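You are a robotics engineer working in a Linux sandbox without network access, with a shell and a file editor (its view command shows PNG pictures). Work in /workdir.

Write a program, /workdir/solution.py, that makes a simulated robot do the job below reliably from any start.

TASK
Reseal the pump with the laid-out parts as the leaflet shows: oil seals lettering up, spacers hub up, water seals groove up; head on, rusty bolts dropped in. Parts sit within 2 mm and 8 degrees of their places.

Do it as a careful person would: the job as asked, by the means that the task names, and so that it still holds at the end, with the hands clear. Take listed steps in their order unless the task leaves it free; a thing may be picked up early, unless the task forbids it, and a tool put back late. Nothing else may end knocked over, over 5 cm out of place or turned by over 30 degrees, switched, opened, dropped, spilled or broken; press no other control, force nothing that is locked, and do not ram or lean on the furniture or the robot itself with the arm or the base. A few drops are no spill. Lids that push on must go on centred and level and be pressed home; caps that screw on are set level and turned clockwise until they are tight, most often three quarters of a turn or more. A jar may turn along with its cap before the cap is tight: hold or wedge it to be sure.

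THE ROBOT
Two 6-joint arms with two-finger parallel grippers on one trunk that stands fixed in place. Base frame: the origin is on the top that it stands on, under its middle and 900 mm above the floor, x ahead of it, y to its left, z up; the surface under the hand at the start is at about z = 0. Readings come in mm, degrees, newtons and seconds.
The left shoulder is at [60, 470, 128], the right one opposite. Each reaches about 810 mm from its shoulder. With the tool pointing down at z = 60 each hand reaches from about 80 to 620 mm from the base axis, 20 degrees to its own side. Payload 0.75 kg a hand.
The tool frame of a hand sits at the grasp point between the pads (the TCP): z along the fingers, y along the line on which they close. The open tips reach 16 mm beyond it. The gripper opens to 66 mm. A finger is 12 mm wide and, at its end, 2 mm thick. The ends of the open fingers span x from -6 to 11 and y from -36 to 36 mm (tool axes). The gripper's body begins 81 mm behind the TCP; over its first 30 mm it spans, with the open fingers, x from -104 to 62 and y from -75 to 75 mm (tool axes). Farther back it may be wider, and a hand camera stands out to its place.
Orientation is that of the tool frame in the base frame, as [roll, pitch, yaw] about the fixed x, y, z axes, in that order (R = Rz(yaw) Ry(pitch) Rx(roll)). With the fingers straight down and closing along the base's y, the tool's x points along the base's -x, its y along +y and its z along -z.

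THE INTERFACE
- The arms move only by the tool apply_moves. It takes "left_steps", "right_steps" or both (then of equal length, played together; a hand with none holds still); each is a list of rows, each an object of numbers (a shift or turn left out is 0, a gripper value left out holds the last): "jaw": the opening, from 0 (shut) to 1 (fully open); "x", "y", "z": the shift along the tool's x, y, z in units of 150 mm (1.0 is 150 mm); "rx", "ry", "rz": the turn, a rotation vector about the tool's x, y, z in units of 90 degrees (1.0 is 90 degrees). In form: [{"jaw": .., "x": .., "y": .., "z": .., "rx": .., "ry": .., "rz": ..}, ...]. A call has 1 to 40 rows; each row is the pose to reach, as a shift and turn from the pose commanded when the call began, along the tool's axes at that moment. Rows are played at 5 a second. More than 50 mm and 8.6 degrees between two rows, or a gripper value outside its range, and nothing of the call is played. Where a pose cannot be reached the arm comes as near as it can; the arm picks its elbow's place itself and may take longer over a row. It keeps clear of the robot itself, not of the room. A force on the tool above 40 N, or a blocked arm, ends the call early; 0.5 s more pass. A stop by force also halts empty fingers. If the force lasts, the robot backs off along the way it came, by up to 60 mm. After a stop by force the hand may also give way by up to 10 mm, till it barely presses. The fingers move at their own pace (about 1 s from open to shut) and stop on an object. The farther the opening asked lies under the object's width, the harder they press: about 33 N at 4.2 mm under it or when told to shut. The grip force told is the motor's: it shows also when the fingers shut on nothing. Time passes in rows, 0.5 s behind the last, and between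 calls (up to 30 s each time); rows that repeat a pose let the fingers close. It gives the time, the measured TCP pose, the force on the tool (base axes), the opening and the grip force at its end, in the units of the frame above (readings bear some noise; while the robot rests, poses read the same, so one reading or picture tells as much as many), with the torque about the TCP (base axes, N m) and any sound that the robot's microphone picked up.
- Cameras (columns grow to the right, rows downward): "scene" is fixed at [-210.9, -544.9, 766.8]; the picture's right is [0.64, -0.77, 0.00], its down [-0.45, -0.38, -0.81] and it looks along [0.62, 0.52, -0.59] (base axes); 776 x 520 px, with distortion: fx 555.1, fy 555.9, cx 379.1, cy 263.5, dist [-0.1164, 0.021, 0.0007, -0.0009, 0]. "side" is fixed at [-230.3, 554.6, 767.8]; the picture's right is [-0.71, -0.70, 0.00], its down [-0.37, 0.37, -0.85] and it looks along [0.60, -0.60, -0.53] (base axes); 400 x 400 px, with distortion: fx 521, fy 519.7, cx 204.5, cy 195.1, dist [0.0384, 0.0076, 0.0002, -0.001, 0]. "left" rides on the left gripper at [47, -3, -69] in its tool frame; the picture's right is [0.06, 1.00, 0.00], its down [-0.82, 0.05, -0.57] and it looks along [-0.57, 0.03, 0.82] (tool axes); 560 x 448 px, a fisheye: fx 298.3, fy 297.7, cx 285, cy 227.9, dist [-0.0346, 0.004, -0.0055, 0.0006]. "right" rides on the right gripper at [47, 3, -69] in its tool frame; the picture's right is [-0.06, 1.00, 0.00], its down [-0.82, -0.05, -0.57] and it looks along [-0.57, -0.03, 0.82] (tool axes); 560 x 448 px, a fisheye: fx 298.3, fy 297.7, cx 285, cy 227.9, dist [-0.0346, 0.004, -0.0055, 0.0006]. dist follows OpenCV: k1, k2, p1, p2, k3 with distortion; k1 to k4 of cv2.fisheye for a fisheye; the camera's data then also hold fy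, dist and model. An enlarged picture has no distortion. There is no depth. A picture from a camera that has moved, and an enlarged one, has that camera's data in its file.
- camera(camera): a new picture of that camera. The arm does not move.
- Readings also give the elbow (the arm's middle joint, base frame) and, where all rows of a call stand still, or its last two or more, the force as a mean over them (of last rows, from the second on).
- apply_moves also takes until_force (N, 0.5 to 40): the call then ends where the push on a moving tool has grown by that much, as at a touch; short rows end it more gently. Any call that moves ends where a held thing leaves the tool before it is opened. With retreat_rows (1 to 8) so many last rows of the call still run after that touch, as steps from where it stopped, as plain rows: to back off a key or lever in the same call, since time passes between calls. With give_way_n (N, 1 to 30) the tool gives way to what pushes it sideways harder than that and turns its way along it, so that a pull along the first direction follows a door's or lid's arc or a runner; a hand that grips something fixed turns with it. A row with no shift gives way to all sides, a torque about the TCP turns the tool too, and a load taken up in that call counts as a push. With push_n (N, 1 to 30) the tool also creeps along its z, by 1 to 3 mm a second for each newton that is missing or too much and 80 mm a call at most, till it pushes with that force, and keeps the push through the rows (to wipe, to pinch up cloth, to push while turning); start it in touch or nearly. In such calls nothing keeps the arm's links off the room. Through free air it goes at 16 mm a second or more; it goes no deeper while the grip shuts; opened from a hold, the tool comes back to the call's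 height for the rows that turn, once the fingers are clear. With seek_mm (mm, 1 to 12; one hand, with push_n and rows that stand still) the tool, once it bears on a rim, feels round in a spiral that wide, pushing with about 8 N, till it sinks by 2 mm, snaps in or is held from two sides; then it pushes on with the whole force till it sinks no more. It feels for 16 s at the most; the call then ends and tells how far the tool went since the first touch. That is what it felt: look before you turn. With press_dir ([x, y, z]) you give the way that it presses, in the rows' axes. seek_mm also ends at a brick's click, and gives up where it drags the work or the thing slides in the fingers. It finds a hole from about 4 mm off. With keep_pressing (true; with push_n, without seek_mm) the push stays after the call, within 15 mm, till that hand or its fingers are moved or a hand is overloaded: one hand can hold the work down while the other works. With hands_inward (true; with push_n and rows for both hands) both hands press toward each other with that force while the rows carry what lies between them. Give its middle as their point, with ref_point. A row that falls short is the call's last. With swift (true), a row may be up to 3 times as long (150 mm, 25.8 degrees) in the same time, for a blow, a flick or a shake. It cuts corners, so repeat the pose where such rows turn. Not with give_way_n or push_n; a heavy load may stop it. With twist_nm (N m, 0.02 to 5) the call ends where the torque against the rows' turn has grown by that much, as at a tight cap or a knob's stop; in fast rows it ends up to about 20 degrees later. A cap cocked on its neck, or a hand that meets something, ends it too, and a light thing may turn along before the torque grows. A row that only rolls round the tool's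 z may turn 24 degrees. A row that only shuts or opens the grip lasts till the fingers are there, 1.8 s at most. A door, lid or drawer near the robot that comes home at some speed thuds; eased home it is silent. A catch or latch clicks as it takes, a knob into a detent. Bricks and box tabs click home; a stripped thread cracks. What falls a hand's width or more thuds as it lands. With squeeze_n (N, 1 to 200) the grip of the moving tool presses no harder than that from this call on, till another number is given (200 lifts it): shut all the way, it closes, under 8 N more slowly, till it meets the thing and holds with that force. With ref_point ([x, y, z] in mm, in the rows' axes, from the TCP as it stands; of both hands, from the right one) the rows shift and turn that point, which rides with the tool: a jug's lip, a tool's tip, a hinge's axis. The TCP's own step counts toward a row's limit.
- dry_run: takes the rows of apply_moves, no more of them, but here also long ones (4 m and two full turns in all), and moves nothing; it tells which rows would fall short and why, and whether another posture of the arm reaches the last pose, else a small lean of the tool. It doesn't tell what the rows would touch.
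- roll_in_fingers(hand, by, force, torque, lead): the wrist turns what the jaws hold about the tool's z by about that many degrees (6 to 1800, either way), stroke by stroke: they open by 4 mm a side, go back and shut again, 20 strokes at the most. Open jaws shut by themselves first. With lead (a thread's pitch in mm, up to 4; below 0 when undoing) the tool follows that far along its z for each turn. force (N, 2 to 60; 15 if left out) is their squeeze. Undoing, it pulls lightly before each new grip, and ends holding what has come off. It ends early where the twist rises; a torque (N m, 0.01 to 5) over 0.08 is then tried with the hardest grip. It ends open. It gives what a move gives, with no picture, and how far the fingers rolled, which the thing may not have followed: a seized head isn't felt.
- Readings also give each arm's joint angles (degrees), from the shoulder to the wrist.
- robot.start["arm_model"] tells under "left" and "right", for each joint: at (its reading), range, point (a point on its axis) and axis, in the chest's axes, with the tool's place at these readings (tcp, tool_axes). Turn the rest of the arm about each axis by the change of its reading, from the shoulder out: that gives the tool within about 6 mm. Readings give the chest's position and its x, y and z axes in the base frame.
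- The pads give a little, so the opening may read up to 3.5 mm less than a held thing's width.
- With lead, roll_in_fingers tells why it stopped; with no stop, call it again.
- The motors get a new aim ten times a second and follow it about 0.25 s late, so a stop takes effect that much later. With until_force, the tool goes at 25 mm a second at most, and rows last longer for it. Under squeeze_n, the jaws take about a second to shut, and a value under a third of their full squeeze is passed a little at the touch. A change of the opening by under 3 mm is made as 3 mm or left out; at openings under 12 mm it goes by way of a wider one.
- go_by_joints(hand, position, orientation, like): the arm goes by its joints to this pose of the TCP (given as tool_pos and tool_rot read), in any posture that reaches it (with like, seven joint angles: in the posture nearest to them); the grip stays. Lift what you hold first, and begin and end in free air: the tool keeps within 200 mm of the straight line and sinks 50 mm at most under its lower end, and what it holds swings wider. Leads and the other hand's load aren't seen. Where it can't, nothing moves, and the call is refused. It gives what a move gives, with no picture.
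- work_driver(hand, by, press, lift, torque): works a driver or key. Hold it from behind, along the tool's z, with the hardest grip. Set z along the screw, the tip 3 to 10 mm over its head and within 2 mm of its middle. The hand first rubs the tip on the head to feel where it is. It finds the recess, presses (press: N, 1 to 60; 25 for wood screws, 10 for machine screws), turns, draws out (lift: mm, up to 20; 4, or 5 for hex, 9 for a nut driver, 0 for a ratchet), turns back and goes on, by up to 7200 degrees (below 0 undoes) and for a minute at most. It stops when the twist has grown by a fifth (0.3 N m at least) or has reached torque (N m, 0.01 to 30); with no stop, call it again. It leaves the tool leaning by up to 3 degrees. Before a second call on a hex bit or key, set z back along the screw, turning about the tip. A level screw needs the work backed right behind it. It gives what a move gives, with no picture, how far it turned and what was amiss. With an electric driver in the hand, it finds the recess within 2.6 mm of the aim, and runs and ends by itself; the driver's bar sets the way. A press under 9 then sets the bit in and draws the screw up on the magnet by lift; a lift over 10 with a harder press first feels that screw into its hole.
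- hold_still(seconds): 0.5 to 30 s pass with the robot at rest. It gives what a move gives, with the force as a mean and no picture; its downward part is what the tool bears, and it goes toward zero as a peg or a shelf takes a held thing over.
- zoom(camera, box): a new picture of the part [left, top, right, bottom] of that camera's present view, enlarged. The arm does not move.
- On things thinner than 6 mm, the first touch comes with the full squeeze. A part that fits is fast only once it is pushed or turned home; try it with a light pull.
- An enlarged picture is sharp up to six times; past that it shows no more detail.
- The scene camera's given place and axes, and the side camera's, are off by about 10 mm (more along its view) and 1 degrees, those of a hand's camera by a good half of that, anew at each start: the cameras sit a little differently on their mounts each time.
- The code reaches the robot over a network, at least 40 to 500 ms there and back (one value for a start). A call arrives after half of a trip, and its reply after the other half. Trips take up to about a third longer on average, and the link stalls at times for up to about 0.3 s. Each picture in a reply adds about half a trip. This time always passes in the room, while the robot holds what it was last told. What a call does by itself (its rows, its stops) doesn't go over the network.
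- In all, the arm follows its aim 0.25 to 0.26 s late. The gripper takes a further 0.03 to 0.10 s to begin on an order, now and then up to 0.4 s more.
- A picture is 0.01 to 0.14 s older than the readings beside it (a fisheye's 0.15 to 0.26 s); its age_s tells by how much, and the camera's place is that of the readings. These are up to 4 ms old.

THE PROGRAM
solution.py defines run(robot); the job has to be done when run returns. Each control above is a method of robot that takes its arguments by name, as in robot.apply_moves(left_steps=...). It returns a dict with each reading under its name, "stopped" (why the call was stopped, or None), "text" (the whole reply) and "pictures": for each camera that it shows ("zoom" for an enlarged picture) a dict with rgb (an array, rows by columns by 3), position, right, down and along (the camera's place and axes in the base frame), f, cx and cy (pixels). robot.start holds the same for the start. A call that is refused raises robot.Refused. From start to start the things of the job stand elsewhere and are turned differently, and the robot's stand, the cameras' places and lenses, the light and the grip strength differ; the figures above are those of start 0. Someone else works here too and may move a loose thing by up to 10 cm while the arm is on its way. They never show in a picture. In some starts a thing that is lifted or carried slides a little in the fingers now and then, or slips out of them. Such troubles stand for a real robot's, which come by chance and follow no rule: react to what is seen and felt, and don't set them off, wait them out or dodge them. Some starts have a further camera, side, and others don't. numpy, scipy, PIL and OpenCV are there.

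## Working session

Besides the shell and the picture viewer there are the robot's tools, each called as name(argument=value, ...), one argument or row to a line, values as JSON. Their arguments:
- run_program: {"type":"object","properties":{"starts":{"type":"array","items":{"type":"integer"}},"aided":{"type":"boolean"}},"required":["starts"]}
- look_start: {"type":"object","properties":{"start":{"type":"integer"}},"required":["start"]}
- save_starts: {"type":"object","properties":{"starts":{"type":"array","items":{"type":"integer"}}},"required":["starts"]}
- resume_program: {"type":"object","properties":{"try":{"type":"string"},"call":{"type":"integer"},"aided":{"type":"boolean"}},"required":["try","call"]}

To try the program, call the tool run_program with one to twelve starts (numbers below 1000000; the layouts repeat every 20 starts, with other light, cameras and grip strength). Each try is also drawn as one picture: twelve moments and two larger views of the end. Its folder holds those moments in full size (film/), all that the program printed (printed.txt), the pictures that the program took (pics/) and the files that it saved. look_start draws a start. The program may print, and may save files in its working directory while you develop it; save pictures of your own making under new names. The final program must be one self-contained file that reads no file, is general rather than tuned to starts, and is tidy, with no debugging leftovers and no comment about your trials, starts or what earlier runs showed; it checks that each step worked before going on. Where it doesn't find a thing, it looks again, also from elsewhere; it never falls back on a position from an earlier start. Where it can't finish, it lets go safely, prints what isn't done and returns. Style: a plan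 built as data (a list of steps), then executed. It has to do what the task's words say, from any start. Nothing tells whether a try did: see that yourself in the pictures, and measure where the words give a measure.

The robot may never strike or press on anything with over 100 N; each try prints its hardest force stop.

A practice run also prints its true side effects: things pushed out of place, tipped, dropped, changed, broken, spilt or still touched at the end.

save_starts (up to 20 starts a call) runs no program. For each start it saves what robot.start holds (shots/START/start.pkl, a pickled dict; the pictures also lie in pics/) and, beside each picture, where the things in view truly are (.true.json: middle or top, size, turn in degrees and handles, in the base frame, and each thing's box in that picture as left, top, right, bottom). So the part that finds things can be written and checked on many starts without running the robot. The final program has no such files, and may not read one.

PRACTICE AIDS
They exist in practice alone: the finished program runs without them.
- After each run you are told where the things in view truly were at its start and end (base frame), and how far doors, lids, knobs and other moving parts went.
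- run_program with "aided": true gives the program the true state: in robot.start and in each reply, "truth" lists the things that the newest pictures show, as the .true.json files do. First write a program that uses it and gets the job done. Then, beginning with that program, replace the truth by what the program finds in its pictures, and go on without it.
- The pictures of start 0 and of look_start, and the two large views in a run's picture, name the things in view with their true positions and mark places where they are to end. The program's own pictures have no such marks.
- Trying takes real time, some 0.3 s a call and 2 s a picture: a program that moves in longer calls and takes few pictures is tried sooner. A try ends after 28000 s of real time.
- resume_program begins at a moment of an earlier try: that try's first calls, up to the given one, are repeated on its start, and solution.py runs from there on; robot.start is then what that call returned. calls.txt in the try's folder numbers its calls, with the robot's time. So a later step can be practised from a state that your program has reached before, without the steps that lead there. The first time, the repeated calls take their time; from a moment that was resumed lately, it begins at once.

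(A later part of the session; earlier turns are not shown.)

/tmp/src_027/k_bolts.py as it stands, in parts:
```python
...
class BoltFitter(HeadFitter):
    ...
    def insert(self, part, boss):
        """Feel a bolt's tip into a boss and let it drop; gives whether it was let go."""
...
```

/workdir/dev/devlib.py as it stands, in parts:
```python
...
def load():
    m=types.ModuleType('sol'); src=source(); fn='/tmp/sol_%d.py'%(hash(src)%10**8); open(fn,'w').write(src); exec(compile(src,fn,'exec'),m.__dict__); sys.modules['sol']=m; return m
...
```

```bash
cd /workdir; cat dev/src/b_edges.py dev/src/c_parts.py dev/src/z_plan.py
```

```text
# ---------------------------------------------------------------- fitting outlines to pictures

class Outline:
    """Points of a thing's edges, with tangents, outward directions and expected contrast.

    contrast is 1 where the inside is darker, -1 where it is lighter, 0 where either may be.
    """

    def __init__(self, points, tangents, outward, visible=True, contrast=0, group=0):
        count = len(points)
        self.points = np.asarray(points, float)
        self.tangents = np.broadcast_to(tangents, (count, 3))
        self.outward = np.broadcast_to(outward, (count, 3))
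        self.visible = np.broadcast_to(visible, count).copy()
        self.contrast = np.broadcast_to(contrast, count)
        self.group = np.broadcast_to(group, count)

    @staticmethod
    def join(parts, pose=None):
        whole = Outline(*(np.concatenate([getattr(p, name) for p in parts]) for name in (
            "points", "tangents", "outward", "visible", "contrast", "group")))
        if pose is not None:
            whole.points = pose(whole.points)
            whole.tangents, whole.outward = whole.tangents @ pose.rot.T, whole.outward @ pose.rot.T
        return whole

    def in_picture(self, picture):
        """Pixels of the points and the outward normals there."""
        uv = picture.project(self.points)
        along = unit(picture.project(self.points + 0.1 * self.tangents) - uv)
        normal = along[:, ::-1] * [1, -1]
        out = picture.project(self.points + 0.1 * self.outward) - uv
        return uv, normal * np.where(np.sum(normal * out, 1) < 0, -1, 1)[:, None]


def spokes(count):
    angle = np.arange(count) * 2 * math.pi / count
    return np.c_[np.cos(angle), np.sin(angle), np.zeros(count)]


def circle(centre, radius, count, hole=False, **options):
    """A level circle; for a hole, its outside is toward the centre."""
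    out = spokes(count)
    return Outline(centre + radius * out, out[:, [1, 0, 2]] * [-1, 1, 0], -out if hole else out, **options)


def segment(a, b, outward, count, **options):
    a, b = np.asarray(a, float), np.asarray(b, float)
    return Outline(a + ((np.arange(count) + 0.5) / count)[:, None] * (b - a), unit(b - a), outward, **options)


def at_level(points, eye, z):
    """Where the lines of sight to these points cross a level."""
    return eye + (points - eye) * ((z - eye[2]) / (points[..., 2] - eye[2]))[..., None]


def edge_channels(picture):
    """Brightness on a scale that evens out shade, and yellowness."""
    if not hasattr(picture, "channels"):
        rgb = cv2.GaussianBlur(picture.rgb.astype(np.float32), (0, 0), 0.8)
        green, blue = rgb[..., 1], rgb[..., 2]
        picture.channels = np.dstack([rgb.mean(2), (green - blue) / (green + blue + 25)])
    return picture.channels


def edge_profiles(picture, outline, reach, yellow):
    """How well an edge fits at each whole offset along each point's normal."""
    uv, normal = outline.in_picture(picture)
    offsets = np.arange(-reach - 3, reach + 4)
    tangent = normal[:, ::-1] * [1, -1]
    grid = uv[:, None] + offsets[:, None] * normal[:, None]
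    values = np.mean([picture.sample(edge_channels(picture), grid + k * tangent[:, None])
                      for k in (-3, -1.5, 0, 1.5, 3)], 0)
    slope = values[:, 3:-1] - values[:, 1:-3] + 0.5 * (values[:, 4:] - values[:, :-4])
    level = ndimage.maximum_filter1d(values[..., 0], 15, axis=1)[:, 2:-2] + 12
    light = slope[..., 0] / level
    contrast = outline.contrast[:, None]
    strength = np.where(contrast == 0, np.abs(light), light * contrast)
    if yellow:
        strength = np.hypot(np.maximum(strength, 0), yellow * slope[..., 1])
    return uv, normal, strength, outline.visible & picture.shows(uv, 5)


def edge_points(picture, outline, reach, yellow, least):
    """The picture's edges nearest to an outline: pixels, normals and weights."""
    uv, normal, strength, usable = edge_profiles(picture, outline, reach, yellow)
    inner = strength[:, 1:-1]
    peak = (inner >= strength[:, :-2]) & (inner > strength[:, 2:]) & (inner > least)
    offsets = np.arange(-reach, reach + 1)
    merit = peak * np.sqrt(np.abs(inner)) * np.exp(-0.5 * (offsets / (0.7 * reach)) ** 2)
    rows, best = np.arange(len(uv)), merit.argmax(1)
    a, b, c = (strength[rows, best + k] for k in range(3))
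    offset = offsets[best] + np.clip(0.5 * (a - c) / np.minimum(a - 2 * b + c, -1e-9), -0.5, 0.5)
    weight = usable * peak[rows, best] * np.minimum(1, np.abs(b) / (3 * least))
    return uv + offset[:, None] * normal, normal, weight, usable


class Fit:
    """The pose near a rough one that lays an outline on the pictures' edges, and the share found there.

    spread tells how far three shifts and three turns, along the given axes, may be off.
    """

    def __init__(self, pictures, outline, rough, spread, axes=np.eye(3), reaches=(14, 8, 5, 3), yellow=0.0,
                 least=0.05):
        def placed(values):
            return Pose(rough.p + axes @ values[:3], turn(axes @ values[3:]) @ rough.rot)

        def misses(values):
            move = placed(values) @ placed(origin).inv()
            uv = np.concatenate([p.project(move(o.points)) for p, o in zip(pictures, outlines)])
            return np.sum((uv - target) * normal, 1)

        x, spread = np.zeros(6), np.array(spread, float)
        for reach in reaches:
            origin = x
            outlines = [outline(placed(x), p) for p in pictures]
            found = [edge_points(p, o, reach, yellow, least) for p, o in zip(pictures, outlines)]
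            target, normal, weight, usable = (np.concatenate(v) for v in zip(*found))
            base = misses(x)
            slopes = np.array([(misses(x + 0.01 * d) - base) * 100 for d in np.eye(6)]).T
            for scale in np.geomspace(reach / 2, max(0.6, reach / 6), 6):
                miss = base + slopes @ (x - origin)
                w = weight / (1 + (miss / scale) ** 2) ** 2 / 4
                information = slopes.T @ (w[:, None] * slopes) + np.diag(spread ** -2)
                x = x - np.linalg.solve(information, slopes.T @ (w * miss) + x / spread ** 2)
        self.pose = placed(x)
        self.hit, self.usable = weight * (np.abs(base + slopes @ (x - origin)) < 2), usable
        self.group = np.concatenate([o.group for o in outlines])
        self.share = self.hit.sum() / max(usable.sum(), 10)

    def share_of(self, group):
        mine = self.group == group
        return self.hit[mine].sum() / max(self.usable[mine].sum(), 3)

    def evidence(self, group):
        """Points of a group that were found, less those that should show and don't."""
        mine = self.group == group
        return 2 * self.hit[mine].sum() - self.usable[mine].sum()


def gradients(picture, step):
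    """Shade-free brightness and yellowness gradients of the picture shrunk by a whole factor."""
    cache = picture.__dict__.setdefault("gradients", {})
    if step not in cache:
        small = cv2.GaussianBlur(edge_channels(picture), (0, 0), 0.6 * step)[::step, ::step].copy()
        small[..., 0] = np.log(small[..., 0] + 12)
        cache[step] = [cv2.Sobel(small, cv2.CV_32F, 1 - k, k) / 4 for k in (0, 1)]
    return cache[step]


def shift_scores(picture, outline, reach, step, yellow=0.0, cap=0.15):
    """How well an outline fits when shifted over a square of pixels; also the shifts."""
    uv, normal = outline.in_picture(picture)
    count = math.ceil(reach / step)
    border = 2 * count + 1
    gx, gy = (np.pad(g, ((border, border), (border, border), (0, 0))) for g in gradients(picture, step))
    total = np.zeros((2 * count + 1, 2 * count + 1), np.float32)
    used = np.flatnonzero(outline.visible & picture.shows(uv, -reach))
    for k in used:
        u, v = np.round(uv[k] / step).astype(int) + border
        window = np.s_[v - count:v + count + 1, u - count:u + count + 1]
        (nx, ny), contrast = normal[k], outline.contrast[k]
        across = nx * gx[window] + ny * gy[window]
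        along = np.abs(nx * gy[window] - ny * gx[window])
        value = (across[..., 0] * contrast if contrast else np.abs(across[..., 0])) - along[..., 0]
        if yellow:
            value = value + yellow * (np.abs(across[..., 1]) - along[..., 1])
        total += np.clip(value / cap, -0.5, 1)
    return total / max(len(used), 10), np.arange(-count, count + 1) * step


def best_match(picture, outline, roughs, reach, step, **options):
    """Of some rough poses, each shifted level by up to reach mm, the one that suits best; also its score."""
    matches = []
    for rough in roughs:
        scale = picture.focal[0] / norm(rough.p - picture.camera.p)
        scores, shifts = shift_scores(picture, outline(rough, picture), reach * scale, step, **options)
        row, column = np.unravel_index(scores.argmax(), scores.shape)
        moved = picture.on_level(picture.project(rough.p) + [shifts[column], shifts[row]], rough.p[2])
        matches.append((Pose(moved, rough.rot), float(scores.max())))
    return max(matches, key=lambda match: match[1])
# ---------------------------------------------------------------- the parts' shapes

PLUNGER_RADIUS = 5.95
PLUNGER_STOP = 14.0  # how far a plunger that is pushed in stands out of the pump
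PLUNGERS = vec((0, -30, 14.5), (0, 0, 21.5), (0, 30, 18))
HOLES = vec((22, -54, 0), (22, 54, 0), (-22, -54, 0), (-22, 54, 0), (-22, 0, 0))
HOLE_RADIUS = 3.0
BOSS_HEIGHT, BOSS_RADIUS, BOSS_BORE = 24.0, 6.1, 3.4
PLATE_HEIGHT = 5.0
HEAD_HEIGHT = 58.0
BOLT_LENGTH = 37.0  # from the middle of its head
STANDING_HEIGHT = 10.0  # of a bolt's head above its boss when its tip is on the pump's top

# Rings as stacked tubes: the outer wall and the bore, each from (radius, z) up to (radius, z).
TUBES = {
    "oil seal": vec([[(10.0, 0.1), (10.0, 4.55)], [(6.0, 0.0), (5.92, 4.35)]]),
    "water seal": vec([[(9.8, 0.0), (10.5, 5.3)], [(6.3, 0.0), (5.96, 4.8)]]),
    "spacer": vec([[(12.9, 0.1), (12.95, 2.9)], [(6.5, 0.0), (6.65, 2.7)]],
                  [[(9.25, 2.95), (9.2, 8.1)], [(7.85, 2.95), (7.92, 8.1)]]),
}
TUBES.update({"upturned " + shape: tubes[:, :, ::-1] * (1, -1) + (0, tubes[..., 1].max())
              for shape, tubes in TUBES.items()})
GROOVE = vec((9.58, 5.3), (7.42, 5.2))


def radial(points):
    return np.hypot(points[..., 0], points[..., 1])


def hidden_by(tubes, points, eye):
    """Which points are hidden from an eye above by upright tubes round the origin."""
    hidden = np.zeros(len(points), bool)
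    for foot, top in tubes.transpose(0, 2, 1, 3):
        for (outer, z), (inner, _) in np.linspace(foot, top, 9):
            r = radial(at_level(points, eye, z))
            hidden |= (z > points[:, 2] + 0.6) & (r < outer - 0.05) & (r > inner + 0.05)
    return hidden


def ring_outline(shape, pose, picture, feet=True, plunger=None, count=48):
    """A ring's rims; group 0 is its contour, 1 its bore's contour, 2 the creases, 3 the groove.

    A dark ring's foot is lost in its own shadow where it lies on something. A plunger, given by its
    top, hides what lies behind it.
    """
    eye, tubes = pose.inv()(picture.camera.p), TUBES[shape]
    dark = int(shape.endswith("seal"))
    facing = spokes(count) @ eye
    parts = []
    for level, tube in enumerate(tubes):
        for hole, wall in enumerate(tube):
            flare = (wall[1, 0] - wall[0, 0]) / (wall[1, 1] - wall[0, 1])
            wall_seen = (facing > wall[0, 0] + flare * eye[2]) != hole
            for top, (radius, z) in enumerate(wall):
                rim = circle(z * UP, radius, count, hole)
                contour = (wall_seen != top) & (level == 0)
                rim.visible = (wall_seen | (top == 1)) & ~hidden_by(tubes, rim.points, eye)
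                if dark:
                    rim.visible &= contour & (feet or top == 1)
                rim.contrast, rim.group = contour * dark, np.where(contour, hole, 2)
                parts.append(rim)
    if shape == "water seal":
        parts += [circle(z * UP, radius, count, hole, contrast=1, group=3) for hole, (radius, z) in enumerate(GROOVE)]
    whole = Outline.join(parts, pose)
    if plunger is not None:
        for z in plunger[2] - np.arange(0, 22, 1.5):
            behind = radial(at_level(whole.points, picture.camera.p, z) - plunger) < PLUNGER_RADIUS + 0.7
            whole.visible = whole.visible & ~(behind & (z > whole.points[:, 2] - 1.5))
    return whole


def tube_flanks(radius, foot, top, eye, count, **options):
    """The two straight sides of an upright cylinder round the origin."""
    toward = unit(eye * [1, 1, 0])
    near = min(radius / max(radial(eye), 1e-6), 1.0)
    sides = [near * toward + k * math.sqrt(1 - near ** 2) * np.cross(UP, toward) for k in (1, -1)]
    return [segment(radius * s + foot * UP, radius * s + top * UP, s, count, visible=near < 0.8, **options)
            for s in sides]


def tube_end(radius, z, way, eye, count, **options):
    """The part of a cylinder's end, facing up (way 1) or down, that lies on its contour."""
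    rim = circle(z * UP, radius, count, **options)
    rim.visible = (spokes(count) @ eye > radius) != (way * (eye[2] - z) > 0)
    return rim


def bolt_outline(pose, picture):
    """A bolt's contour; group 0 is its shank, 1 its head, 2 its tip, 3 the last of its shank."""
    eye = pose.inv()(picture.camera.p)
    shank = (tube_flanks(3.0, -14, -4, eye, 6, contrast=1) + tube_flanks(2.8, -25, -14, eye, 7, contrast=1)
             + tube_flanks(2.8, 1 - BOLT_LENGTH, -25, eye, 8, contrast=1, group=3)
             + [tube_end(2.55, 0.2 - BOLT_LENGTH, -1, eye, 36, contrast=1, group=2)])
    head = tube_flanks(5.0, -2.8, 2.5, eye, 6, contrast=1, group=1)
    ends = [tube_end(4.7, 2.95, 1, eye, 32, contrast=1, group=1), tube_end(4.95, -3, -1, eye, 32, contrast=1, group=1)]
    for part in shank:
        part.visible = part.visible & (radial(at_level(part.points, eye, -3)) > (5.5 if eye[2] > -3 else 0))
    ends[1].visible &= np.abs(ends[1].points @ np.cross(UP, unit(eye * [1, 1, 0]))) > 3.4
    return Outline.join(shank + head + ends, pose)


def boss_outline(pose, picture):
    return Outline.join([circle(0 * UP, BOSS_BORE, 36, contrast=1), circle(0 * UP, BOSS_RADIUS, 36, group=1)], pose)


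def filled_boss_outline(height, pose, picture):
    """The near side of a boss, and a bolt in it whose head is at this height above it."""
    eye = pose.inv()(picture.camera.p)
    rim, neck = circle(0 * UP, BOSS_RADIUS, 48), tube_end(4.95, height, -1, eye, 32, contrast=1)
    rim.visible = spokes(48) @ eye > 0.2 * radial(eye)
    parts = ([rim, neck, tube_end(4.7, height + 5.95, 1, eye, 32, contrast=1)] + tube_flanks(6.5, -9, -1, eye, 6)
             + tube_flanks(5.0, height + 0.2, height + 5.5, eye, 6, contrast=1))
    if height:
        neck.visible &= np.abs(neck.points @ np.cross(UP, unit(eye * [1, 1, 0]))) > 3.4
        parts += tube_flanks(3.0, 1, height - 5, eye, 6, contrast=1) + [tube_end(BOSS_BORE, 0, -1, eye, 24, contrast=1)]
    return Outline.join(parts, pose)


def plunger_outline(pose, picture, length=10.0):
    """The face, the chamfer's foot and the flanks of a plunger."""
    eye = pose.inv()(picture.camera.p)
    parts = [circle(0 * UP, 5.16, 36), circle(-0.8 * UP, PLUNGER_RADIUS, 36, group=1)]
    if length > 2:
        parts += tube_flanks(PLUNGER_RADIUS, -length, -1, eye, 10, group=2)
    return Outline.join(parts, pose)


def pump_outline(pose, picture, plungers=PLUNGERS):
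    """The pump's bolt holes (groups 0 to 4) and the faces of its plungers."""
    return Outline.join([circle(hole, HOLE_RADIUS, 24, contrast=1, group=k) for k, hole in enumerate(HOLES)]
                        + [circle(top, 5.16, 24, group=5) for top in plungers], pose)


def gap_to_head(points, boss_height=BOSS_HEIGHT):
    """How far points in the head's frame lie outside its towers, its pipe and its bosses."""
    x, y, z = np.moveaxis(points, -1, 0)
    tower = np.hypot(x, np.minimum(np.abs(y), np.abs(np.abs(y) - 30)))
    boss = np.min([radial(points - hole) for hole in HOLES], 0)
    gaps = [np.maximum(tower - radius, z - top) for radius, top in ((16, 19), (13, 46), (11, HEAD_HEIGHT))]
    gaps += [np.maximum(np.hypot(x, z - 38) - 11, np.abs(y) - 67), np.maximum(boss - 6.5, z - boss_height - 0.5)]
    return np.min(gaps, 0)


def behind_head(points, eye):
    """Which points of the head its upper parts hide from an eye above."""
    return np.any([(gap_to_head(at_level(points, eye, z)) < 0) & (z > points[:, 2] + 0.5) for z in range(6, 60, 3)], 0)


def head_outline(pose, picture):
    """The holes of the head's bosses (groups 0 to 4), the bosses' rims (5) and its plate's contour (6)."""
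    eye = pose.inv()(picture.camera.p)
    parts = [circle(hole + BOSS_HEIGHT * UP, BOSS_BORE, 24, contrast=1, group=k) for k, hole in enumerate(HOLES)]
    parts += [circle(hole + BOSS_HEIGHT * UP, BOSS_RADIUS, 24, group=5) for hole in HOLES]
    for out, reach, half in ((EX, 29, 60), (-EX, 29, 60), (EY, 66, 23), (-EY, 66, 23)):
        middle = reach * out + (0 if eye @ out > reach else PLATE_HEIGHT) * UP
        along = half * np.cross(UP, out)
        parts.append(segment(middle - along, middle + along, out, int(half / 1.5), group=6))
    whole = Outline.join(parts)
    whole.visible = ~behind_head(whole.points, eye)
    return Outline.join([whole], pose)
# ---------------------------------------------------------------- the plan

class Mechanic(BoltFitter):
    """Carries out the steps of the plan."""

    def empty_hands(self):
        for part in self.parts:
            if part.hold is not None and part.kind == "head":
                self.set_head_back(part, self.active)
            elif part.hold is not None:
                self.put_down(part, self.active)

    def choose(self, kind):
        parts = [part for part in self.parts if part.kind == kind and not part.fitted]
        if not parts:
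            raise Lost("no %s was found" % kind)
        return min(parts, key=lambda part: radial(part.middle - self.left.kin.shoulder))

    def recover(self, trouble):
        """Move the head out of the way, or else look round for what is lost."""
        self.empty_hands()
        if isinstance(trouble, Blocked) and self.count("head", fitted=False):
            self.find_head(self.head)
            self.hop(self.head)
        else:
            self.take_stock()

    def perform(self, step):
        """Do one step; where something is lost or blocked, see to that and start the step anew."""
        trouble = None
        for _ in range(4):
            try:
                if trouble or self.pump is None:
                    self.recover(trouble)
                if step.kind is None:
                    return step.action(self)
                part = self.choose(step.kind)
                step.action(self, part, step.place)
                part.fitted = True
                return
            except (Lost, Blocked) as new:
                note("LOST", new)
                print("%s: %s." % (step.name, new))
                trouble = new
        raise trouble

    def stand_clear(self):
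        self.empty_hands()
        for arm in self.arms:
            park(arm)


Step = namedtuple("Step", "name action kind place", defaults=(None, None))
PLAN = ([Step("oil seal on plunger %d" % (k + 1), Mechanic.thread_ring, "oil seal", k) for k in range(3)]
        + [Step("%s on plunger %d" % (kind, k + 1), Mechanic.thread_ring, kind, k) for k, kind in enumerate(SPACERS)]
        + [Step("water seal on plunger %d" % (k + 1), Mechanic.lay_ring, "water seal", k) for k in range(3)]
        + [Step("head on the pump", Mechanic.fit_head, "head")]
        + [Step("bolt in boss %d" % (k + 1), Mechanic.drop_bolt, "bolt", k) for k in range(5)]
        + [Step("all bolts down", Mechanic.settle_bolts)])


def run(robot):
    mechanic, steps = Mechanic(robot), list(PLAN)
    try:
        while steps:
            mechanic.perform(steps[0])
            steps.pop(0)
    except Exception as trouble:
        print("Stopped: %s. Not done: %s." % (trouble, ", ".join(step.name for step in steps)))
    try:
        mechanic.stand_clear()
    except (Failed, robot.Refused) as trouble:
        print("The hands could not stand clear: %s." % trouble)
```

```bash
cd /workdir; cat > /tmp/t1.py <<'E'
import sys; sys.path.insert(0,'/workdir/dev')
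from devlib import *
import re
S=load(); S.note=lambda *a:None
import glob
# all first-sighting hold changes in runs 040 and before
for run in sorted(glob.glob('/workdir/runs/040_*')+glob.glob('/workdir/runs/036_*')+glob.glob('/workdir/runs/033_*')):
    try: T=open(run+'/out.txt').read().split('\n')
    except: continue
    print(run.split('/')[-1])
    first=False
    for i,l in enumerate(T):
        if '] down ' in l: first=True
        if 'hold bolt' in l and first:
            first=False
            nxt=T[i+1]; 
            res=next((x for x in T[i+2:] if 'missed' in x or 'RESULT' in x or 'put down' in x),'')
            m=re.search(r'\] (\S+) (\S+) jaw',l)
            ap=re.search(r'boss (\d) .*\] (\S+) (\[\S+ \S+\])',nxt)
            print('   ',l.split()[0],m[1],m[2],ap and ap.groups(),res.split('] ',1)[-1][:25])
E
python /tmp/t1.py | awk '{ if ($0 ~ /^0/ || $2>4.5 || $0 ~ /missed/) print }' | head -120
```

```text
033_start23
    [597] 0.29 0.63 ('2', '1.00', '[65 1]') missed
033_start28
    [616] 1.66 0.55 ('2', '0.71', '[55 1]') missed
033_start34
033_start35
033_start36
    [538] 1.00 0.59 ('2', '1.00', '[65 1]') missed
    [583] 1.31 0.76 ('3', '1.00', '[50 1]') missed
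033_start41
    [658] 2.92 0.61 ('3', '1.00', '[65 1]') missed
033_start42
    [545] 1.74 0.63 ('2', '1.00', '[60 1]') missed
033_start48
033_start50
033_start51
    [619] 10.89 0.60 ('3', '1.00', '[65 1]') missed
033_start53
033_start56
036_start35
036_start48
    [427] 1.70 0.65 ('2', '1.00', '[60 1]') missed
    [473] 2.94 0.65 ('3', '0.92', '[65 1]') missed
036_start51
    [557] 4.59 0.65 ('0', '0.93', '[-120 1]') RESULT bolt 0 standing
036_start56
036_start60
    [508] 1.26 0.62 ('2', '0.90', '[55 1]') missed
036_start61
    [613] 1.24 0.64 ('4', '0.94', '[60 1]') missed
036_start62
036_start63
036_start64
036_start65
036_start66
    [700] 1.88 0.69 ('3', '1.00', '[55 1]') missed
036_start67
040_start68
040_start69
040_start70
040_start71
    [620] 0.95 0.67 ('3', '1.00', '[60 1]') missed
040_start72
    [486] 1.57 0.63 ('1', '1.00', '[-95 1]') missed
    [559] 10.20 0.56 ('3', '1.00', '[65 1]') missed
    [622] 9.33 0.65 ('3', '1.00', '[65 1]') missed
    [682] 9.89 0.59 ('3', '1.00', '[65 1]') missed
    [783] 10.12 0.67 ('3', '1.00', '[70 1]') missed
040_start73
    [567] 4.25 0.62 ('3', '1.00', '[60 1]') missed
040_start74
040_start75
040_start76
040_start77
    [486] 1.45 0.76 ('2', '0.97', '[45 1]') missed
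040_start78
    [488] 8.67 0.63 ('3', '1.00', '[65 1]') missed
040_start79
```

```bash
cd /workdir; cat dev/src/a_core.py
```

```text
import math
from collections import namedtuple
from functools import partial
from itertools import product

import cv2
import numpy as np
from scipy import ndimage
from scipy.spatial.transform import Rotation

UP = np.array([0.0, 0.0, 1.0])
EX, EY = np.eye(3)[:2]
HANDS = ("left", "right")


class Failed(Exception):
    """A step could not be done."""


class Lost(Failed):
    """A thing is not where it was thought to be; a new look round may help."""


class Blocked(Failed):
    """Something stands in the way of both hands."""


# ---------------------------------------------------------------- geometry

def vec(*values):
    return np.array(values, float)


def norm(v):
    return float(np.linalg.norm(v))


def unit(v):
    v = np.asarray(v, float)
    return v / (np.linalg.norm(v, axis=-1, keepdims=True) + 1e-12)


def turn(rotvec):
    """Rotation matrix of a rotation vector in degrees."""
    return cv2.Rodrigues(np.radians(np.asarray(rotvec, float)))[0]


def turn_of(rot):
    return np.degrees(Rotation.from_matrix(rot).as_rotvec())


def rot_y(deg):
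    c, s = math.cos(math.radians(deg)), math.sin(math.radians(deg))
    return np.array([[c, 0, s], [0, 1, 0], [-s, 0, c]])


def rot_z(deg):
    c, s = math.cos(math.radians(deg)), math.sin(math.radians(deg))
    return np.array([[c, -s, 0], [s, c, 0], [0, 0, 1]])


def swing(a, b):
    """The least rotation that takes direction a to direction b."""
    axis = np.cross(unit(a), unit(b))
    return turn(unit(axis) * math.degrees(math.atan2(norm(axis), unit(a) @ unit(b))))


def angle_between(a, b):
    return math.degrees(math.acos(np.clip(unit(a) @ unit(b), -1, 1)))


def heading(v):
    return math.degrees(math.atan2(v[1], v[0]))


def wrap(deg):
    return (deg + 180) % 360 - 180


def nearest_rotation(m):
    u, _, vt = np.linalg.svd(m)
    return u @ vt


def attitude(yaw, lean=0.0):
    """Fingers down, the camera looking toward yaw; a positive lean raises the camera."""
    return rot_z(yaw) @ rot_y(180 + lean)


class Pose:
    """A rigid transform."""

    def __init__(self, p, rot):
        self.p, self.rot = np.asarray(p, float), np.asarray(rot, float)

    def __matmul__(self, other):
        return Pose(self.p + self.rot @ other.p, self.rot @ other.rot)

    def __call__(self, points):
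        return np.asarray(points, float) @ self.rot.T + self.p

    def inv(self):
        return Pose(-self.rot.T @ self.p, self.rot.T)

    def shifted(self, d):
        return Pose(self.p + d, self.rot)

    def toward(self, other, part):
        w = turn_of(self.rot.T @ other.rot)
        return Pose(self.p + part * (other.p - self.p), self.rot @ turn(part * w))


def pose_at(point, in_tool, rot):
    """The tool pose of this rotation that brings a point of the tool to a place."""
    return Pose(point - rot @ in_tool, rot)


class Kinematics:
    """An arm with a spherical wrist, its lengths taken from the robot's arm model."""

    JOINTS = [0, 1, 3, 4, 5, 6]

    def __init__(self, model, chest):
        axes = unit(np.array(model["axis"])[self.JOINTS])
        points = np.array(model["point"])[self.JOINTS] + chest
        link = Pose(np.zeros(3), np.eye(3))
        zero_axes, zero_points = [], []
        for axis, point, at in zip(axes, points, np.array(model["at"])[self.JOINTS]):
            zero_axes.append(link.rot @ axis)
            zero_points.append(link(point))
            back = turn(-at * axis)
            link = link @ Pose(point - back @ point, back)
        self.sign = np.round(np.sum(zero_axes, axis=1))
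        self.range = np.array(model["range"])[self.JOINTS]
        self.shoulder = zero_points[1]
        upper = zero_points[2] - self.shoulder
        self.upper = norm(upper)
        self.crank = math.degrees(math.atan2(upper[0], upper[2]))
        self.fore = norm(zero_points[4] - zero_points[2])
        self.hand = norm(link(np.array(model["tcp"]) + chest) - zero_points[4])

    def frames(self, q):
        """The elbow, the wrist and the tool's pose."""
        t = q * self.sign
        base = rot_z(t[0])
        elbow = self.shoulder + self.upper * (base @ rot_y(t[1] + self.crank))[:, 2]
        fore = base @ rot_y(t[1] + t[2])
        wrist = elbow + self.fore * fore[:, 2]
        rot = fore @ rot_z(t[3]) @ rot_y(t[4]) @ rot_z(t[5])
        return elbow, wrist, Pose(wrist + self.hand * rot[:, 2], rot)

    def forward(self, q):
        return self.frames(q)[2]

    def inverse(self, pose, near=None):
        """Joint angles with the wrist bent down (or nearest to `near`); None out of reach."""
        w = pose.p - self.hand * pose.rot[:, 2] - self.shoulder
        bend = (w @ w - self.upper ** 2 - self.fore ** 2) / (2 * self.upper * self.fore)
        if abs(bend) > 1:
            if near is None:
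                return None
            bend = np.sign(bend)
        bend = math.acos(bend)
        rise = math.atan2(math.hypot(w[0], w[1]), w[2]) - math.atan2(
            self.fore * math.sin(bend), self.upper + self.fore * math.cos(bend))
        t = [heading(w), math.degrees(rise) - self.crank, math.degrees(bend) + self.crank]
        m = (rot_z(t[0]) @ rot_y(t[1] + t[2])).T @ pose.rot
        t += [heading(m[:, 2]), math.degrees(math.acos(np.clip(m[2, 2], -1, 1))),
              heading((-m[2, 0], m[2, 1]))]
        q = np.array(t) * self.sign
        if near is None:
            return q
        other = q * [1, 1, 1, 1, -1, 1] + [0, 0, 0, 180, 0, 180]
        options = [near + wrap(o - near) for o in (q, other)]
        return min(options, key=lambda o: np.abs(o - near).sum())

    def jacobian(self, q, in_tool):
        """Shift of a point of the tool (mm) and the tool's turn, per degree of each joint."""
        here = self.forward(q)
        columns = []
        for d in np.eye(6) * 0.01:
            there = self.forward(q + d)
            spin = there.rot @ here.rot.T
            columns.append(np.r_[there(in_tool) - here(in_tool),
                                 np.degrees([spin[2, 1], spin[0, 2], spin[1, 0]])] * 100)
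        return np.array(columns).T


# ---------------------------------------------------------------- pictures

class Picture:
    """A hand camera's picture; its pose follows the arm's present calibration."""

    def __init__(self, data, arm):
        self.rgb = np.ascontiguousarray(data["rgb"])
        self.height, self.width = self.rgb.shape[:2]
        self.focal = vec(data["f"], data.get("fy", data["f"]))
        self.centre = vec(data["cx"], data["cy"])
        self.dist = np.array(data["dist"], float) if data.get("model") == "fisheye" else None
        axes = np.array([data["right"], data["down"], data["along"]], float).T
        self.given = Pose(data["position"], nearest_rotation(axes))
        self.arm, self.jaw, self.tool_read = arm, arm.jaw, arm.read_pose()
        self.locate()

    def locate(self):
        self.q = self.arm.joints_of_camera(self.given, self.tool_read)
        self.tool = self.arm.true_pose(self.q)
        self.camera = self.tool @ self.arm.mount

    def stretch(self, angle):
        k, a = self.dist, angle * angle
        return 1 + a * (k[0] + a * (k[1] + a * (k[2] + a * k[3])))

    def pixels(self, local):
        """Pixels of points given in the camera's frame."""
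        if self.dist is None:
            return self.centre + self.focal * local[..., :2] / np.maximum(local[..., 2:], 1e-6)
        r = np.hypot(local[..., 0], local[..., 1]) + 1e-12
        angle = np.minimum(np.arctan2(r, local[..., 2]), 1.25)
        return self.centre + self.focal * local[..., :2] * (angle * self.stretch(angle) / r)[..., None]

    def project(self, points):
        return self.pixels((np.asarray(points, float) - self.camera.p) @ self.camera.rot)

    def rays(self, uv):
        """Directions of pixels in the camera's frame."""
        xy = (np.asarray(uv, float) - self.centre) / self.focal
        if self.dist is None:
            return unit(np.concatenate([xy, np.ones_like(xy[..., :1])], -1))
        r = np.linalg.norm(xy, axis=-1, keepdims=True) + 1e-12
        angle = r
        for _ in range(8):
            angle = r / self.stretch(np.minimum(angle, 1.25))
        return np.concatenate([xy / r * np.sin(angle), np.cos(angle)], -1)

    def on_level(self, uv, z):
        d = self.rays(uv) @ self.camera.rot.T
        return self.camera.p + d * ((z - self.camera.p[2]) / d[..., 2])[..., None]

    def shows(self, uv, margin=0):
        inside = ((uv[..., 0] >= margin) & (uv[..., 0] <= self.width - 1 - margin)
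                  & (uv[..., 1] >= margin) & (uv[..., 1] <= self.height - 1 - margin))
        if self.dist is None:
            return inside
        return inside & (np.linalg.norm((uv - self.centre) / self.focal, axis=-1) < 0.93)

    def sample(self, image, uv):
        """Values of an image of this picture's size at a 2-D array of pixels."""
        uv = uv.astype(np.float32)
        return cv2.remap(image, uv[..., 0], uv[..., 1], cv2.INTER_LINEAR,
                         borderMode=cv2.BORDER_REPLICATE)

    def gray(self):
        return cv2.cvtColor(self.rgb.astype(np.float32), cv2.COLOR_RGB2GRAY)


# ---------------------------------------------------------------- the arm

OPEN, FULL_SQUEEZE = 66.0, 200
OUT_OF_REACH = "out of reach"
TIP = vec(2.8, 0.5, 16)  # the middle of the fingers' ends, in the tool's frame
WAIST, SHOULDER, ELBOW, FOREARM, WRIST, ROLL = range(6)
STIFFNESS = vec(0.75, 3.6, 3.8, 1.0, 1.5, 0.5)  # N m a degree


class Arm:
    """One arm: its calibration, its commanded pose and its moves, all in true coordinates."""

    def __init__(self, robot, hand):
        start = robot.start
        self.robot, self.hand, self.side = robot, hand, 1 if hand == "left" else -1
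        self.kin = Kinematics(start["arm_model"][hand], np.array(start["chest position"]))
        self.reading = start
        self.q = np.array(start[hand + "_joint angles"])[Kinematics.JOINTS]
        self.note(start)
        self.command, self.load, self.other = self.read_pose(), 0.0, None
        self.offset = np.zeros(6)
        camera = start["pictures"][hand]
        axes = nearest_rotation(np.array([camera["right"], camera["down"], camera["along"]]).T)
        self.given_mount = self.read_pose().inv() @ Pose(camera["position"], axes)
        self.given_bias = np.zeros(3)
        self.mount = self.given_mount
        self.lens = Picture(camera, self)

    def read_pose(self):
        rot = Rotation.from_euler("xyz", self.reading[self.hand + "_tool_rot"], degrees=True)
        return Pose(self.reading[self.hand + "_tool_pos"], rot.as_matrix())

    def note(self, reading):
        self.reading = reading
        self.jaw = reading[self.hand + "_gripper_width"]
        near = np.array(reading[self.hand + "_joint angles"])[Kinematics.JOINTS]
        self.q = self.kin.inverse(self.read_pose(), near)

    def joints_of_camera(self, given, tool_read):
        pose = given.shifted(-self.given_bias) @ self.given_mount.inv()
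        return self.kin.inverse(pose, self.kin.inverse(tool_read, self.q))

    def true_pose(self, q=None):
        return self.kin.forward((self.q if q is None else q) + self.offset)

    def joints(self, pose, near=None):
        """Joint readings at which the tool truly has this pose."""
        q = self.kin.inverse(pose, None if near is None else near + self.offset)
        return None if q is None else q - self.offset

    def margin(self, q):
        """Degrees that this posture keeps from the joints' limits and from singular postures."""
        if q is None:
            return -99.0
        limits = min((q - self.kin.range[:, 0]).min(), (self.kin.range[:, 1] - q).min())
        return min(limits, q[2] - self.kin.crank - 10, abs(q[4]) - 12)

    def strain(self, q):
        """How ill a posture suits fine work; infinite if it cannot be taken."""
        if self.margin(q) < 3 or q[ELBOW] < 42:
            return math.inf
        return (max(0, 62 - q[ELBOW]) + 0.4 * max(0, abs(q[FOREARM]) - 55) + max(0, 30 - q[WRIST])
                + 0.1 * max(0, abs(q[ROLL]) - 90) + 0.3 * max(0, q[WRIST] - 110))

    def look(self):
        data = self.robot.camera(camera=self.hand)["pictures"][self.hand]
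        return self.seen(data)

    def zoom(self, points, margin=0.0):
        """An enlarged picture round these points."""
        points = np.atleast_2d(points)
        camera = self.true_pose() @ self.mount
        uv = self.lens.pixels(camera.inv()(points))
        pad = margin * self.lens.focal[0] / norm(points.mean(0) - camera.p)
        half = min(max((uv.max(0) - uv.min(0)).max() / 2 + pad, 42), 200)
        size = vec(self.lens.width, self.lens.height)
        middle = np.clip((uv.max(0) + uv.min(0)) / 2, half, size - half)
        box = [int(round(v)) for v in np.r_[middle - half, middle + half]]
        return self.seen(self.robot.zoom(camera=self.hand, box=box)["pictures"]["zoom"])

    def seen(self, data):
        picture = Picture(data, self)
        self.q = picture.q
        return picture

    def play(self, poses, jaws, **options):
        """Send commanded poses as rows, in as few calls as the limits allow; gives why it stopped."""
        queue, last = [], self.command
        for pose, jaw in zip(poses, jaws):
            count = math.ceil(max(norm(pose.p - last.p) / 48, norm(turn_of(last.rot.T @ pose.rot)) / 8, 1))
            queue += [(last.toward(pose, (k + 1) / count), jaw) for k in range(count)]
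            last = pose
        stopped = None
        while queue and not stopped:
            rows = []
            for pose, jaw in queue[:40]:
                step = self.command.inv() @ pose
                spin = turn_of(step.rot)
                if norm(spin) > 150:
                    break
                row = dict(zip(("x", "y", "z", "rx", "ry", "rz"),
                               map(float, np.r_[step.p / 150, spin / 90])))
                if jaw is not None:
                    row["jaw"] = float(np.clip(jaw / OPEN, 0, 1))
                rows.append(row)
            self.note(self.robot.apply_moves(**{self.hand + "_steps": rows}, **options))
            self.command, queue = queue[len(rows) - 1][0], queue[len(rows):]
            stopped = self.reading["stopped"] or (OUT_OF_REACH in self.reading["text"] and OUT_OF_REACH)
        if self.reading["stopped"]:  # a stop changes the commands of both arms
            self.other.take_command()
        if stopped:
            self.take_command()
        return stopped

    def droop(self, q):
        """How far each joint hangs behind its command by gravity, and trails it by friction."""
        elbow, _, tool = self.kin.frames(q)
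        t = q * self.kin.sign
        fore = rot_z(t[0]) @ rot_y(t[1] + t[2])
        out = (elbow - self.kin.shoulder) @ rot_z(t[0])[:, 0] / self.kin.upper
        lever = np.cross(UP, tool.rot[:, 2])
        roll, pitch = lever @ fore[:, 2], lever @ (fore @ rot_z(t[3]))[:, 1]
        sag = vec(0, -0.56 - 0.84 * out, -0.48, 0.37 * roll, -0.18 * pitch, 0)
        friction = vec(0.14, 0.5 + 0.48 * abs(out), 0.38, 0.13, 0.16, 0.1)
< truncated lines 381-387 >
...e commanded pose is known."""
        pose = self.kin.forward(self.q + self.droop(self.q)[0])
        angles = Rotation.from_matrix(pose.rot).as_euler("xyz", degrees=True)
        try:
            self.note(self.robot.go_by_joints(hand=self.hand, position=pose.p.tolist(), orientation=angles.tolist(),
                                              like=self.reading[self.hand + "_joint angles"]))
        except self.robot.Refused:
            pose = self.read_pose()
        self.command = pose

    def steps(self, start, goal, pace, straight):
        """Joint angles from start to goal, along a line in space or in the joints."""
        a, b = self.kin.forward(start), self.kin.forward(goal)
        count = max(1, math.ceil(norm(b.p - a.p) / pace))
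        while True:
            path = [start]
            for k in range(1, count + 1):
                q = start + (goal - start) * k / count
                path.append(self.kin.inverse(a.toward(b, k / count), q) if straight else q)
            poses = [self.kin.forward(q) for q in path]
            most = max(max(norm(v.p - u.p) / pace, norm(turn_of(u.rot.T @ v.rot)) / 5)
                       for u, v in zip(poses, poses[1:]))
            if most <= 1.001:
                return path[1:]
            count = math.ceil(count * most)

    def follow(self, legs, jaw=None, rest=1, **options):
        """Go through legs of (joint angles, mm a row, straight).

        A joint that moves is led by its friction; one that stands keeps its command.
        """
        path, commands = [self.q], []
        for goal, pace, straight in legs:
            path += self.steps(path[-1], goal, pace, straight)
        sag, friction = self.droop(self.q)
        lead = np.clip(self.kin.inverse(self.command, self.q) - self.q - sag, -friction - 0.3, friction + 0.3)
        for before, q in zip(path, path[1:]):
            sag, friction = self.droop(q)
            moving = np.clip((q - before) / 0.04, -1, 1)
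            lead = friction * moving + (1 - np.abs(moving)) * lead
            commands.append(self.kin.forward(q + sag + lead))
        commands += commands[-1:] * rest
        return self.play(commands, [jaw] * len(commands), **options)

    def move(self, *poses, pace=25.0, **options):
        """Go in straight lines through true poses."""
        legs, q = [], self.q
        for pose in poses:
            q = self.joints(pose, q)
            legs.append((q, pace, True))
        return self.follow(legs, **options)

    def climb(self, pose, height, near=None):
        """Postures that bring the fingertips from a pose to a height: straight up, and on by the shoulder if need be."""
        wanted = rise = max(0.0, height - pose(TIP)[2])
        while rise > 5 and self.margin(self.joints(pose.shifted(rise * UP))) < 0:
            rise -= 5
        q = self.joints(pose.shifted(rise * UP), near)
        return [q] if rise == wanted else [q, self.raised(q, wanted - rise)]

    def route(self, goal, height, pace=35.0):
        """Legs that rise, swing over at this height of the fingertips, and come down to a true pose."""
        up, down = self.climb(self.true_pose(), height, self.q), self.climb(goal, height)[::-1]
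        legs = [(self.joints(self.true_pose().shifted(8 * UP), self.q), 4, True)] if self.load else []
        legs += [(up[0], pace, True)] + [(q, pace, False) for q in up[1:] + down]
        return legs + [(self.joints(goal), pace * 0.6, True)]

    def travel(self, goal, height, **options):
        return self.follow(self.route(goal, height), **options)

    def grip(self, width, squeeze=FULL_SQUEEZE):
        self.play([self.command] * 2, [width] * 2, squeeze_n=squeeze)

    def relax(self):
        """Stay in place, and press on nothing."""
        self.play([self.kin.forward(self.q + self.droop(self.q)[0])] * 2, [None] * 2)

    def lacking(self, point, target):
        """Turns of shoulder, forearm and wrist that bring a point of the tool to a target, and their mm."""
        joints, turns = [SHOULDER, FOREARM, WRIST], np.zeros(6)
        slopes = self.kin.jacobian(self.q + self.offset, point)[:3]
        for _ in range(2):
            turns[joints] += np.linalg.solve(slopes[:, joints], target - self.true_pose(self.q + turns)(point))
        return turns, turns * np.linalg.norm(slopes, axis=0), slopes

    def raised(self, q, height):
        return q + np.eye(6)[SHOULDER] * height / self.kin.jacobian(q, TIP)[2, SHOULDER]

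    def above(self, pose, height):
        """Joint angles from which the shoulder alone lowers the tool by this height to a pose."""
        return self.raised(self.joints(pose, self.q), height)

    def align(self, point, target, within, tries=6):
        """Aim the wrist so that the shoulder alone will lower a point of the tool onto a target.

        The joints stick and slip, so each try backs off by a degree and lands anew.
        """
        extra = np.zeros(6)
        for _ in range(tries):
            turns, miss, slopes = self.lacking(point, target)
            if math.hypot(miss[FOREARM], miss[WRIST]) < within:
                break
            wanted = np.isin(np.arange(6), (FOREARM, WRIST)) & (np.abs(miss) > 0.6 * within)
            goal = self.q + wanted * turns
            back = wanted * np.where(slopes[2] > -0.3, 0.8, -0.8)
            self.follow([(goal + back, 25, False), (goal + wanted * extra, 2, False)])
            extra = np.clip(extra + 0.6 * wanted * (goal - self.q), -0.5, 0.5)

    def lower(self, point, z, pace=3.0, urges=0, **options):
        """Bring a point of the tool to a level by the shoulder alone, urging it on where it stays higher."""
        def shoulder_turn():
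            miss = z - self.true_pose()(point)[2]
            return np.eye(6)[SHOULDER] * miss / self.kin.jacobian(self.q, point)[2, SHOULDER]

        self.follow([(self.q + shoulder_turn(), pace, False)], **options)
        for _ in range(urges):
            if self.true_pose()(point)[2] > z + 0.6:
                aim = self.kin.forward(self.kin.inverse(self.command, self.q) + 0.8 * shoulder_turn())
                self.play([aim] * 2, [None] * 2)

    def drag(self, point, target, pace=1.5):
        """Draw a point of the tool to a target by shoulder and wrist alone, which keeps it bearing down."""
        return self.follow([(self.q + self.lacking(point, target)[0], pace, False)], rest=2)

    def rub(self, point, target, spin, reach):
        """Bear down and rock the wrist to and fro: only while a load slides can the soft waist bring it to a target."""
        joints, turns = [SHOULDER, FOREARM, WRIST, ROLL], np.zeros(6)
        slopes = self.kin.jacobian(self.q + self.offset, point)[[0, 1, 2, 5]]
        turns[joints] = np.linalg.solve(slopes[:, joints], np.r_[target - self.true_pose()(point), spin])
        stroke = np.eye(6)[WRIST] * reach / radial(slopes[:, WRIST])
        self.follow([(self.q + turns + way * stroke, 1.5, False) for way in (-1, 1, -1, 1, 0)], rest=2)

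    def rise(self, height, pace=8.0, **options):
        return self.move(self.true_pose().shifted(height * UP), pace=pace, **options)


# ---------------------------------------------------------------- self-calibration

def skew(v):
    return np.cross(np.eye(3), v[..., None, :])


def find_features(picture):
    gray = (255 * (picture.gray() / 255) ** 0.6).astype(np.uint8)
    gray = cv2.resize(gray, None, fx=2, fy=2, interpolation=cv2.INTER_CUBIC)
    sift = cv2.SIFT_create(nfeatures=1500, contrastThreshold=0.012)
    keys, codes = sift.detectAndCompute(gray, cv2.resize(picture.arm.open_view, None, fx=2, fy=2))
    uv = (np.array([k.pt for k in keys]) + 0.25) / 2 - 0.5
    return picture.rays(uv), np.sqrt(codes / codes.sum(1, keepdims=True))


def feature_tracks(pictures):
    """Lists of (picture index, ray) that show one and the same spot of the room."""
    features = [find_features(p) for p in pictures]
    parent = {}

    def root(key):
        while parent.setdefault(key, key) != key:
            key = parent[key]
        return key

    for i, (rays_i, codes_i) in enumerate(features):
        for j, (rays_j, codes_j) in enumerate(features[:i]):
            likeness = codes_i @ codes_j.T
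            best = likeness.argmax(1)
            top = np.sqrt(np.maximum(1 - np.partition(likeness, -2, axis=1)[:, -2:], 0))
            a = np.flatnonzero(top[:, 1] < 0.78 * top[:, 0])
            b = best[a]
            one, two = pictures[i].camera, pictures[j].camera
            plane = unit(np.cross(two.p - one.p, rays_i[a] @ one.rot.T))
            fits = np.abs(np.sum(plane * (rays_j[b] @ two.rot.T), 1)) < 0.22
            a, b = a[fits], b[fits]
            if len(a) < 14:
                continue
            _, inlier = cv2.findEssentialMat(
                rays_i[a, :2] / rays_i[a, 2:], rays_j[b, :2] / rays_j[b, 2:], np.eye(3),
                cv2.RANSAC, 0.999, 0.003)
            if inlier is not None and inlier.sum() >= 14:
                for k in np.flatnonzero(inlier):
                    parent[root((i, a[k]))] = root((j, b[k]))
    groups = {}
    for key in list(parent):
        groups.setdefault(root(key), []).append(key)
    return [[(i, features[i][0][k]) for i, k in group] for group in groups.values()
            if len(group) >= 3 and len({i for i, _ in group}) == len(group)]


def crossing(origins, directions):
    """The point nearest to some rays, and how well they fix it."""
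    across = np.eye(3) - directions[:, :, None] * directions[:, None, :]
    total = across.sum(0) + 1e-9 * np.eye(3)
    return np.linalg.solve(total, np.einsum("nij,nj->i", across, origins)), np.linalg.eigvalsh(total)[0]


def open_view(pictures):
    """The part of a hand camera's pictures that its own dark fingers leave free."""
    bright = np.percentile([p.gray() for p in pictures], 85, axis=0)
    return cv2.erode(np.uint8(bright > 0.4 * np.percentile(bright, 80)), np.ones((11, 11)))


def fit_given_mount(arm, pictures):
    """How the camera's given place relates to the tool's reading."""
    rots = [p.tool_read.rot.T @ p.given.rot for p in pictures]
    rows = [np.c_[p.tool_read.rot, np.eye(3)] for p in pictures] + [0.2 * np.eye(6)[3:]]
    gaps = [p.given.p - p.tool_read.p for p in pictures] + [np.zeros(3)]
    x = np.linalg.lstsq(np.vstack(rows), np.concatenate(gaps), rcond=None)[0]
    arm.given_mount, arm.given_bias = Pose(x[:3], nearest_rotation(np.mean(rots, 0))), x[3:]
    arm.mount = arm.given_mount


def calibrate(arms, pictures):
    """Bundle adjustment of the joints' zero errors and the cameras' mounts; gives the spots."""
    for arm in arms:
        own = [p for p in pictures if p.arm is arm]
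        arm.open_view, arm.offset = open_view(own), np.zeros(6)
        fit_given_mount(arm, own)
    for picture in pictures:
        picture.locate()
    tracks, spots = [], []
    for track in feature_tracks(pictures):
        spot, strength = crossing(np.array([pictures[i].camera.p for i, _ in track]),
                                  np.array([pictures[i].camera.rot @ ray for i, ray in track]))
        if strength > 0.02:
            tracks.append(track)
            spots.append(spot)
    if len(tracks) < 60:
        raise Lost("too few features to calibrate the hand cameras")
    spots = np.array(spots)
    view = np.array([i for track in tracks for i, _ in track])
    spot = np.array([k for k, track in enumerate(tracks) for _ in track])
    ray = np.array([r for track in tracks for _, r in track])
    spread = np.r_[np.tile([2, 2, 2, 6, 2, 2, 6, 6, 8, 0.5, 0.5, 0.5], len(arms)),
                   np.tile([0.2, 0.2, 0.2, 0.03, 0.03, 0.03], len(pictures))]
    x = np.zeros(len(spread))
    first = 12 * len(arms)
    for scale in (30, 20, 10, 10, 5, 5, 3, 2, 1.5, 1, 1, 0.7, 0.7, 0.5, 0.5, 0.5, 0.5, 0.5):
        places, rots = [], []
        slopes = np.zeros((len(pictures), 6, len(x)))
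        for i, picture in enumerate(pictures):
            k, arm, own = 12 * arms.index(picture.arm), picture.arm, slice(first + 6 * i, first + 6 * i + 6)
            places.append(picture.camera.p + x[own][:3])
            rots.append(turn(x[own][3:]) @ picture.camera.rot)
            slopes[i, :, k:k + 6] = arm.kin.jacobian(picture.q + arm.offset, arm.mount.p)
            slopes[i, :3, k + 6:k + 9] = slopes[i, 3:, k + 9:k + 12] = picture.tool.rot
            slopes[i, :, own] = np.eye(6)
        to_spot = spots[spot] - np.array(places)[view]
        d, seen = unit(to_spot), np.einsum("nij,nj->ni", np.array(rots)[view], ray)
        error = 300 * (d - seen)
        miss = np.linalg.norm(error, axis=1)
        weight = 3 / np.sqrt(1 + (miss / scale) ** 2)[:, None, None]
        by_spot = (300 * weight * (np.eye(3) - d[:, :, None] * d[:, None, :])
                   / np.linalg.norm(to_spot, axis=1)[:, None, None])
        by_x = np.concatenate([-by_spot, np.radians(300) * weight * skew(seen)], 2) @ slopes[view]
        error = error[:, :, None] * weight
        own = np.tile(1e-5 * np.eye(3), (len(spots), 1, 1))
        mixed, pull = np.zeros((len(spots), 3, len(x))), np.zeros((len(spots), 3, 1))
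        for total, term in ((own, by_spot), (mixed, by_x), (pull, error)):
            np.add.at(total, spot, by_spot.transpose(0, 2, 1) @ term)
        inverse = np.linalg.inv(own)
        flat, shared = by_x.reshape(-1, len(x)), mixed.reshape(-1, len(x))
        step = np.linalg.solve(
            flat.T @ flat - shared.T @ (inverse @ mixed).reshape(-1, len(x)) + np.diag(spread ** -2),
            shared.T @ (inverse @ pull).ravel() - flat.T @ error.ravel() - x / spread ** 2)
        spots -= (inverse @ (pull + mixed @ step[:, None]))[:, :, 0]
        x += step
        for k, arm in enumerate(arms):
            part = x[12 * k:12 * k + 12]
            arm.offset = part[:6].copy()
            arm.mount = Pose(arm.given_mount.p + part[6:9], turn(part[9:]) @ arm.given_mount.rot)
        for picture in pictures:
            picture.locate()
    if np.median(miss) > 0.8:
        raise Lost("the hand cameras' pictures do not agree")
    good = np.bincount(spot, miss > 1, len(spots)) == 0
    return spots[good]


SURVEY = [  # x, y toward the hand's own side, z, yaw toward that side, lean, sideways lean
    (390, 240, 210, 0, 25, 0),
    (330, 130, 130, 50, 0, 0),
    (260, 120, 200, 20, 20, -15),
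    (260, 20, 160, -60, 5, 0),
    (370, 60, 150, -110, -5, -10),
    (420, 20, 140, -45, -15, 0),
    (490, 120, 150, -20, -5, -10),
    (470, 200, 200, -80, 10, -15),
    (400, 200, 240, -130, 15, 10),
    (400, 160, 260, -30, -5, 20),
]


def survey_poses(arm, round_number):
    dx, dy, dz, dyaw = ((0, 0, 0, 0), (-30, 40, 10, 15), (-15, 70, 25, -20))[round_number % 3]
    for x, y, z, yaw, lean, sideways in SURVEY:
        yield Pose((x + dx, arm.side * (y + dy), z + dz),
                   attitude(arm.side * (yaw + dyaw), lean) @ turn((arm.side * sideways, 0, 0)))


def park(arm):
    arm.travel(Pose((270, arm.side * 420, 240), attitude(-arm.side * 15)), 200)
```

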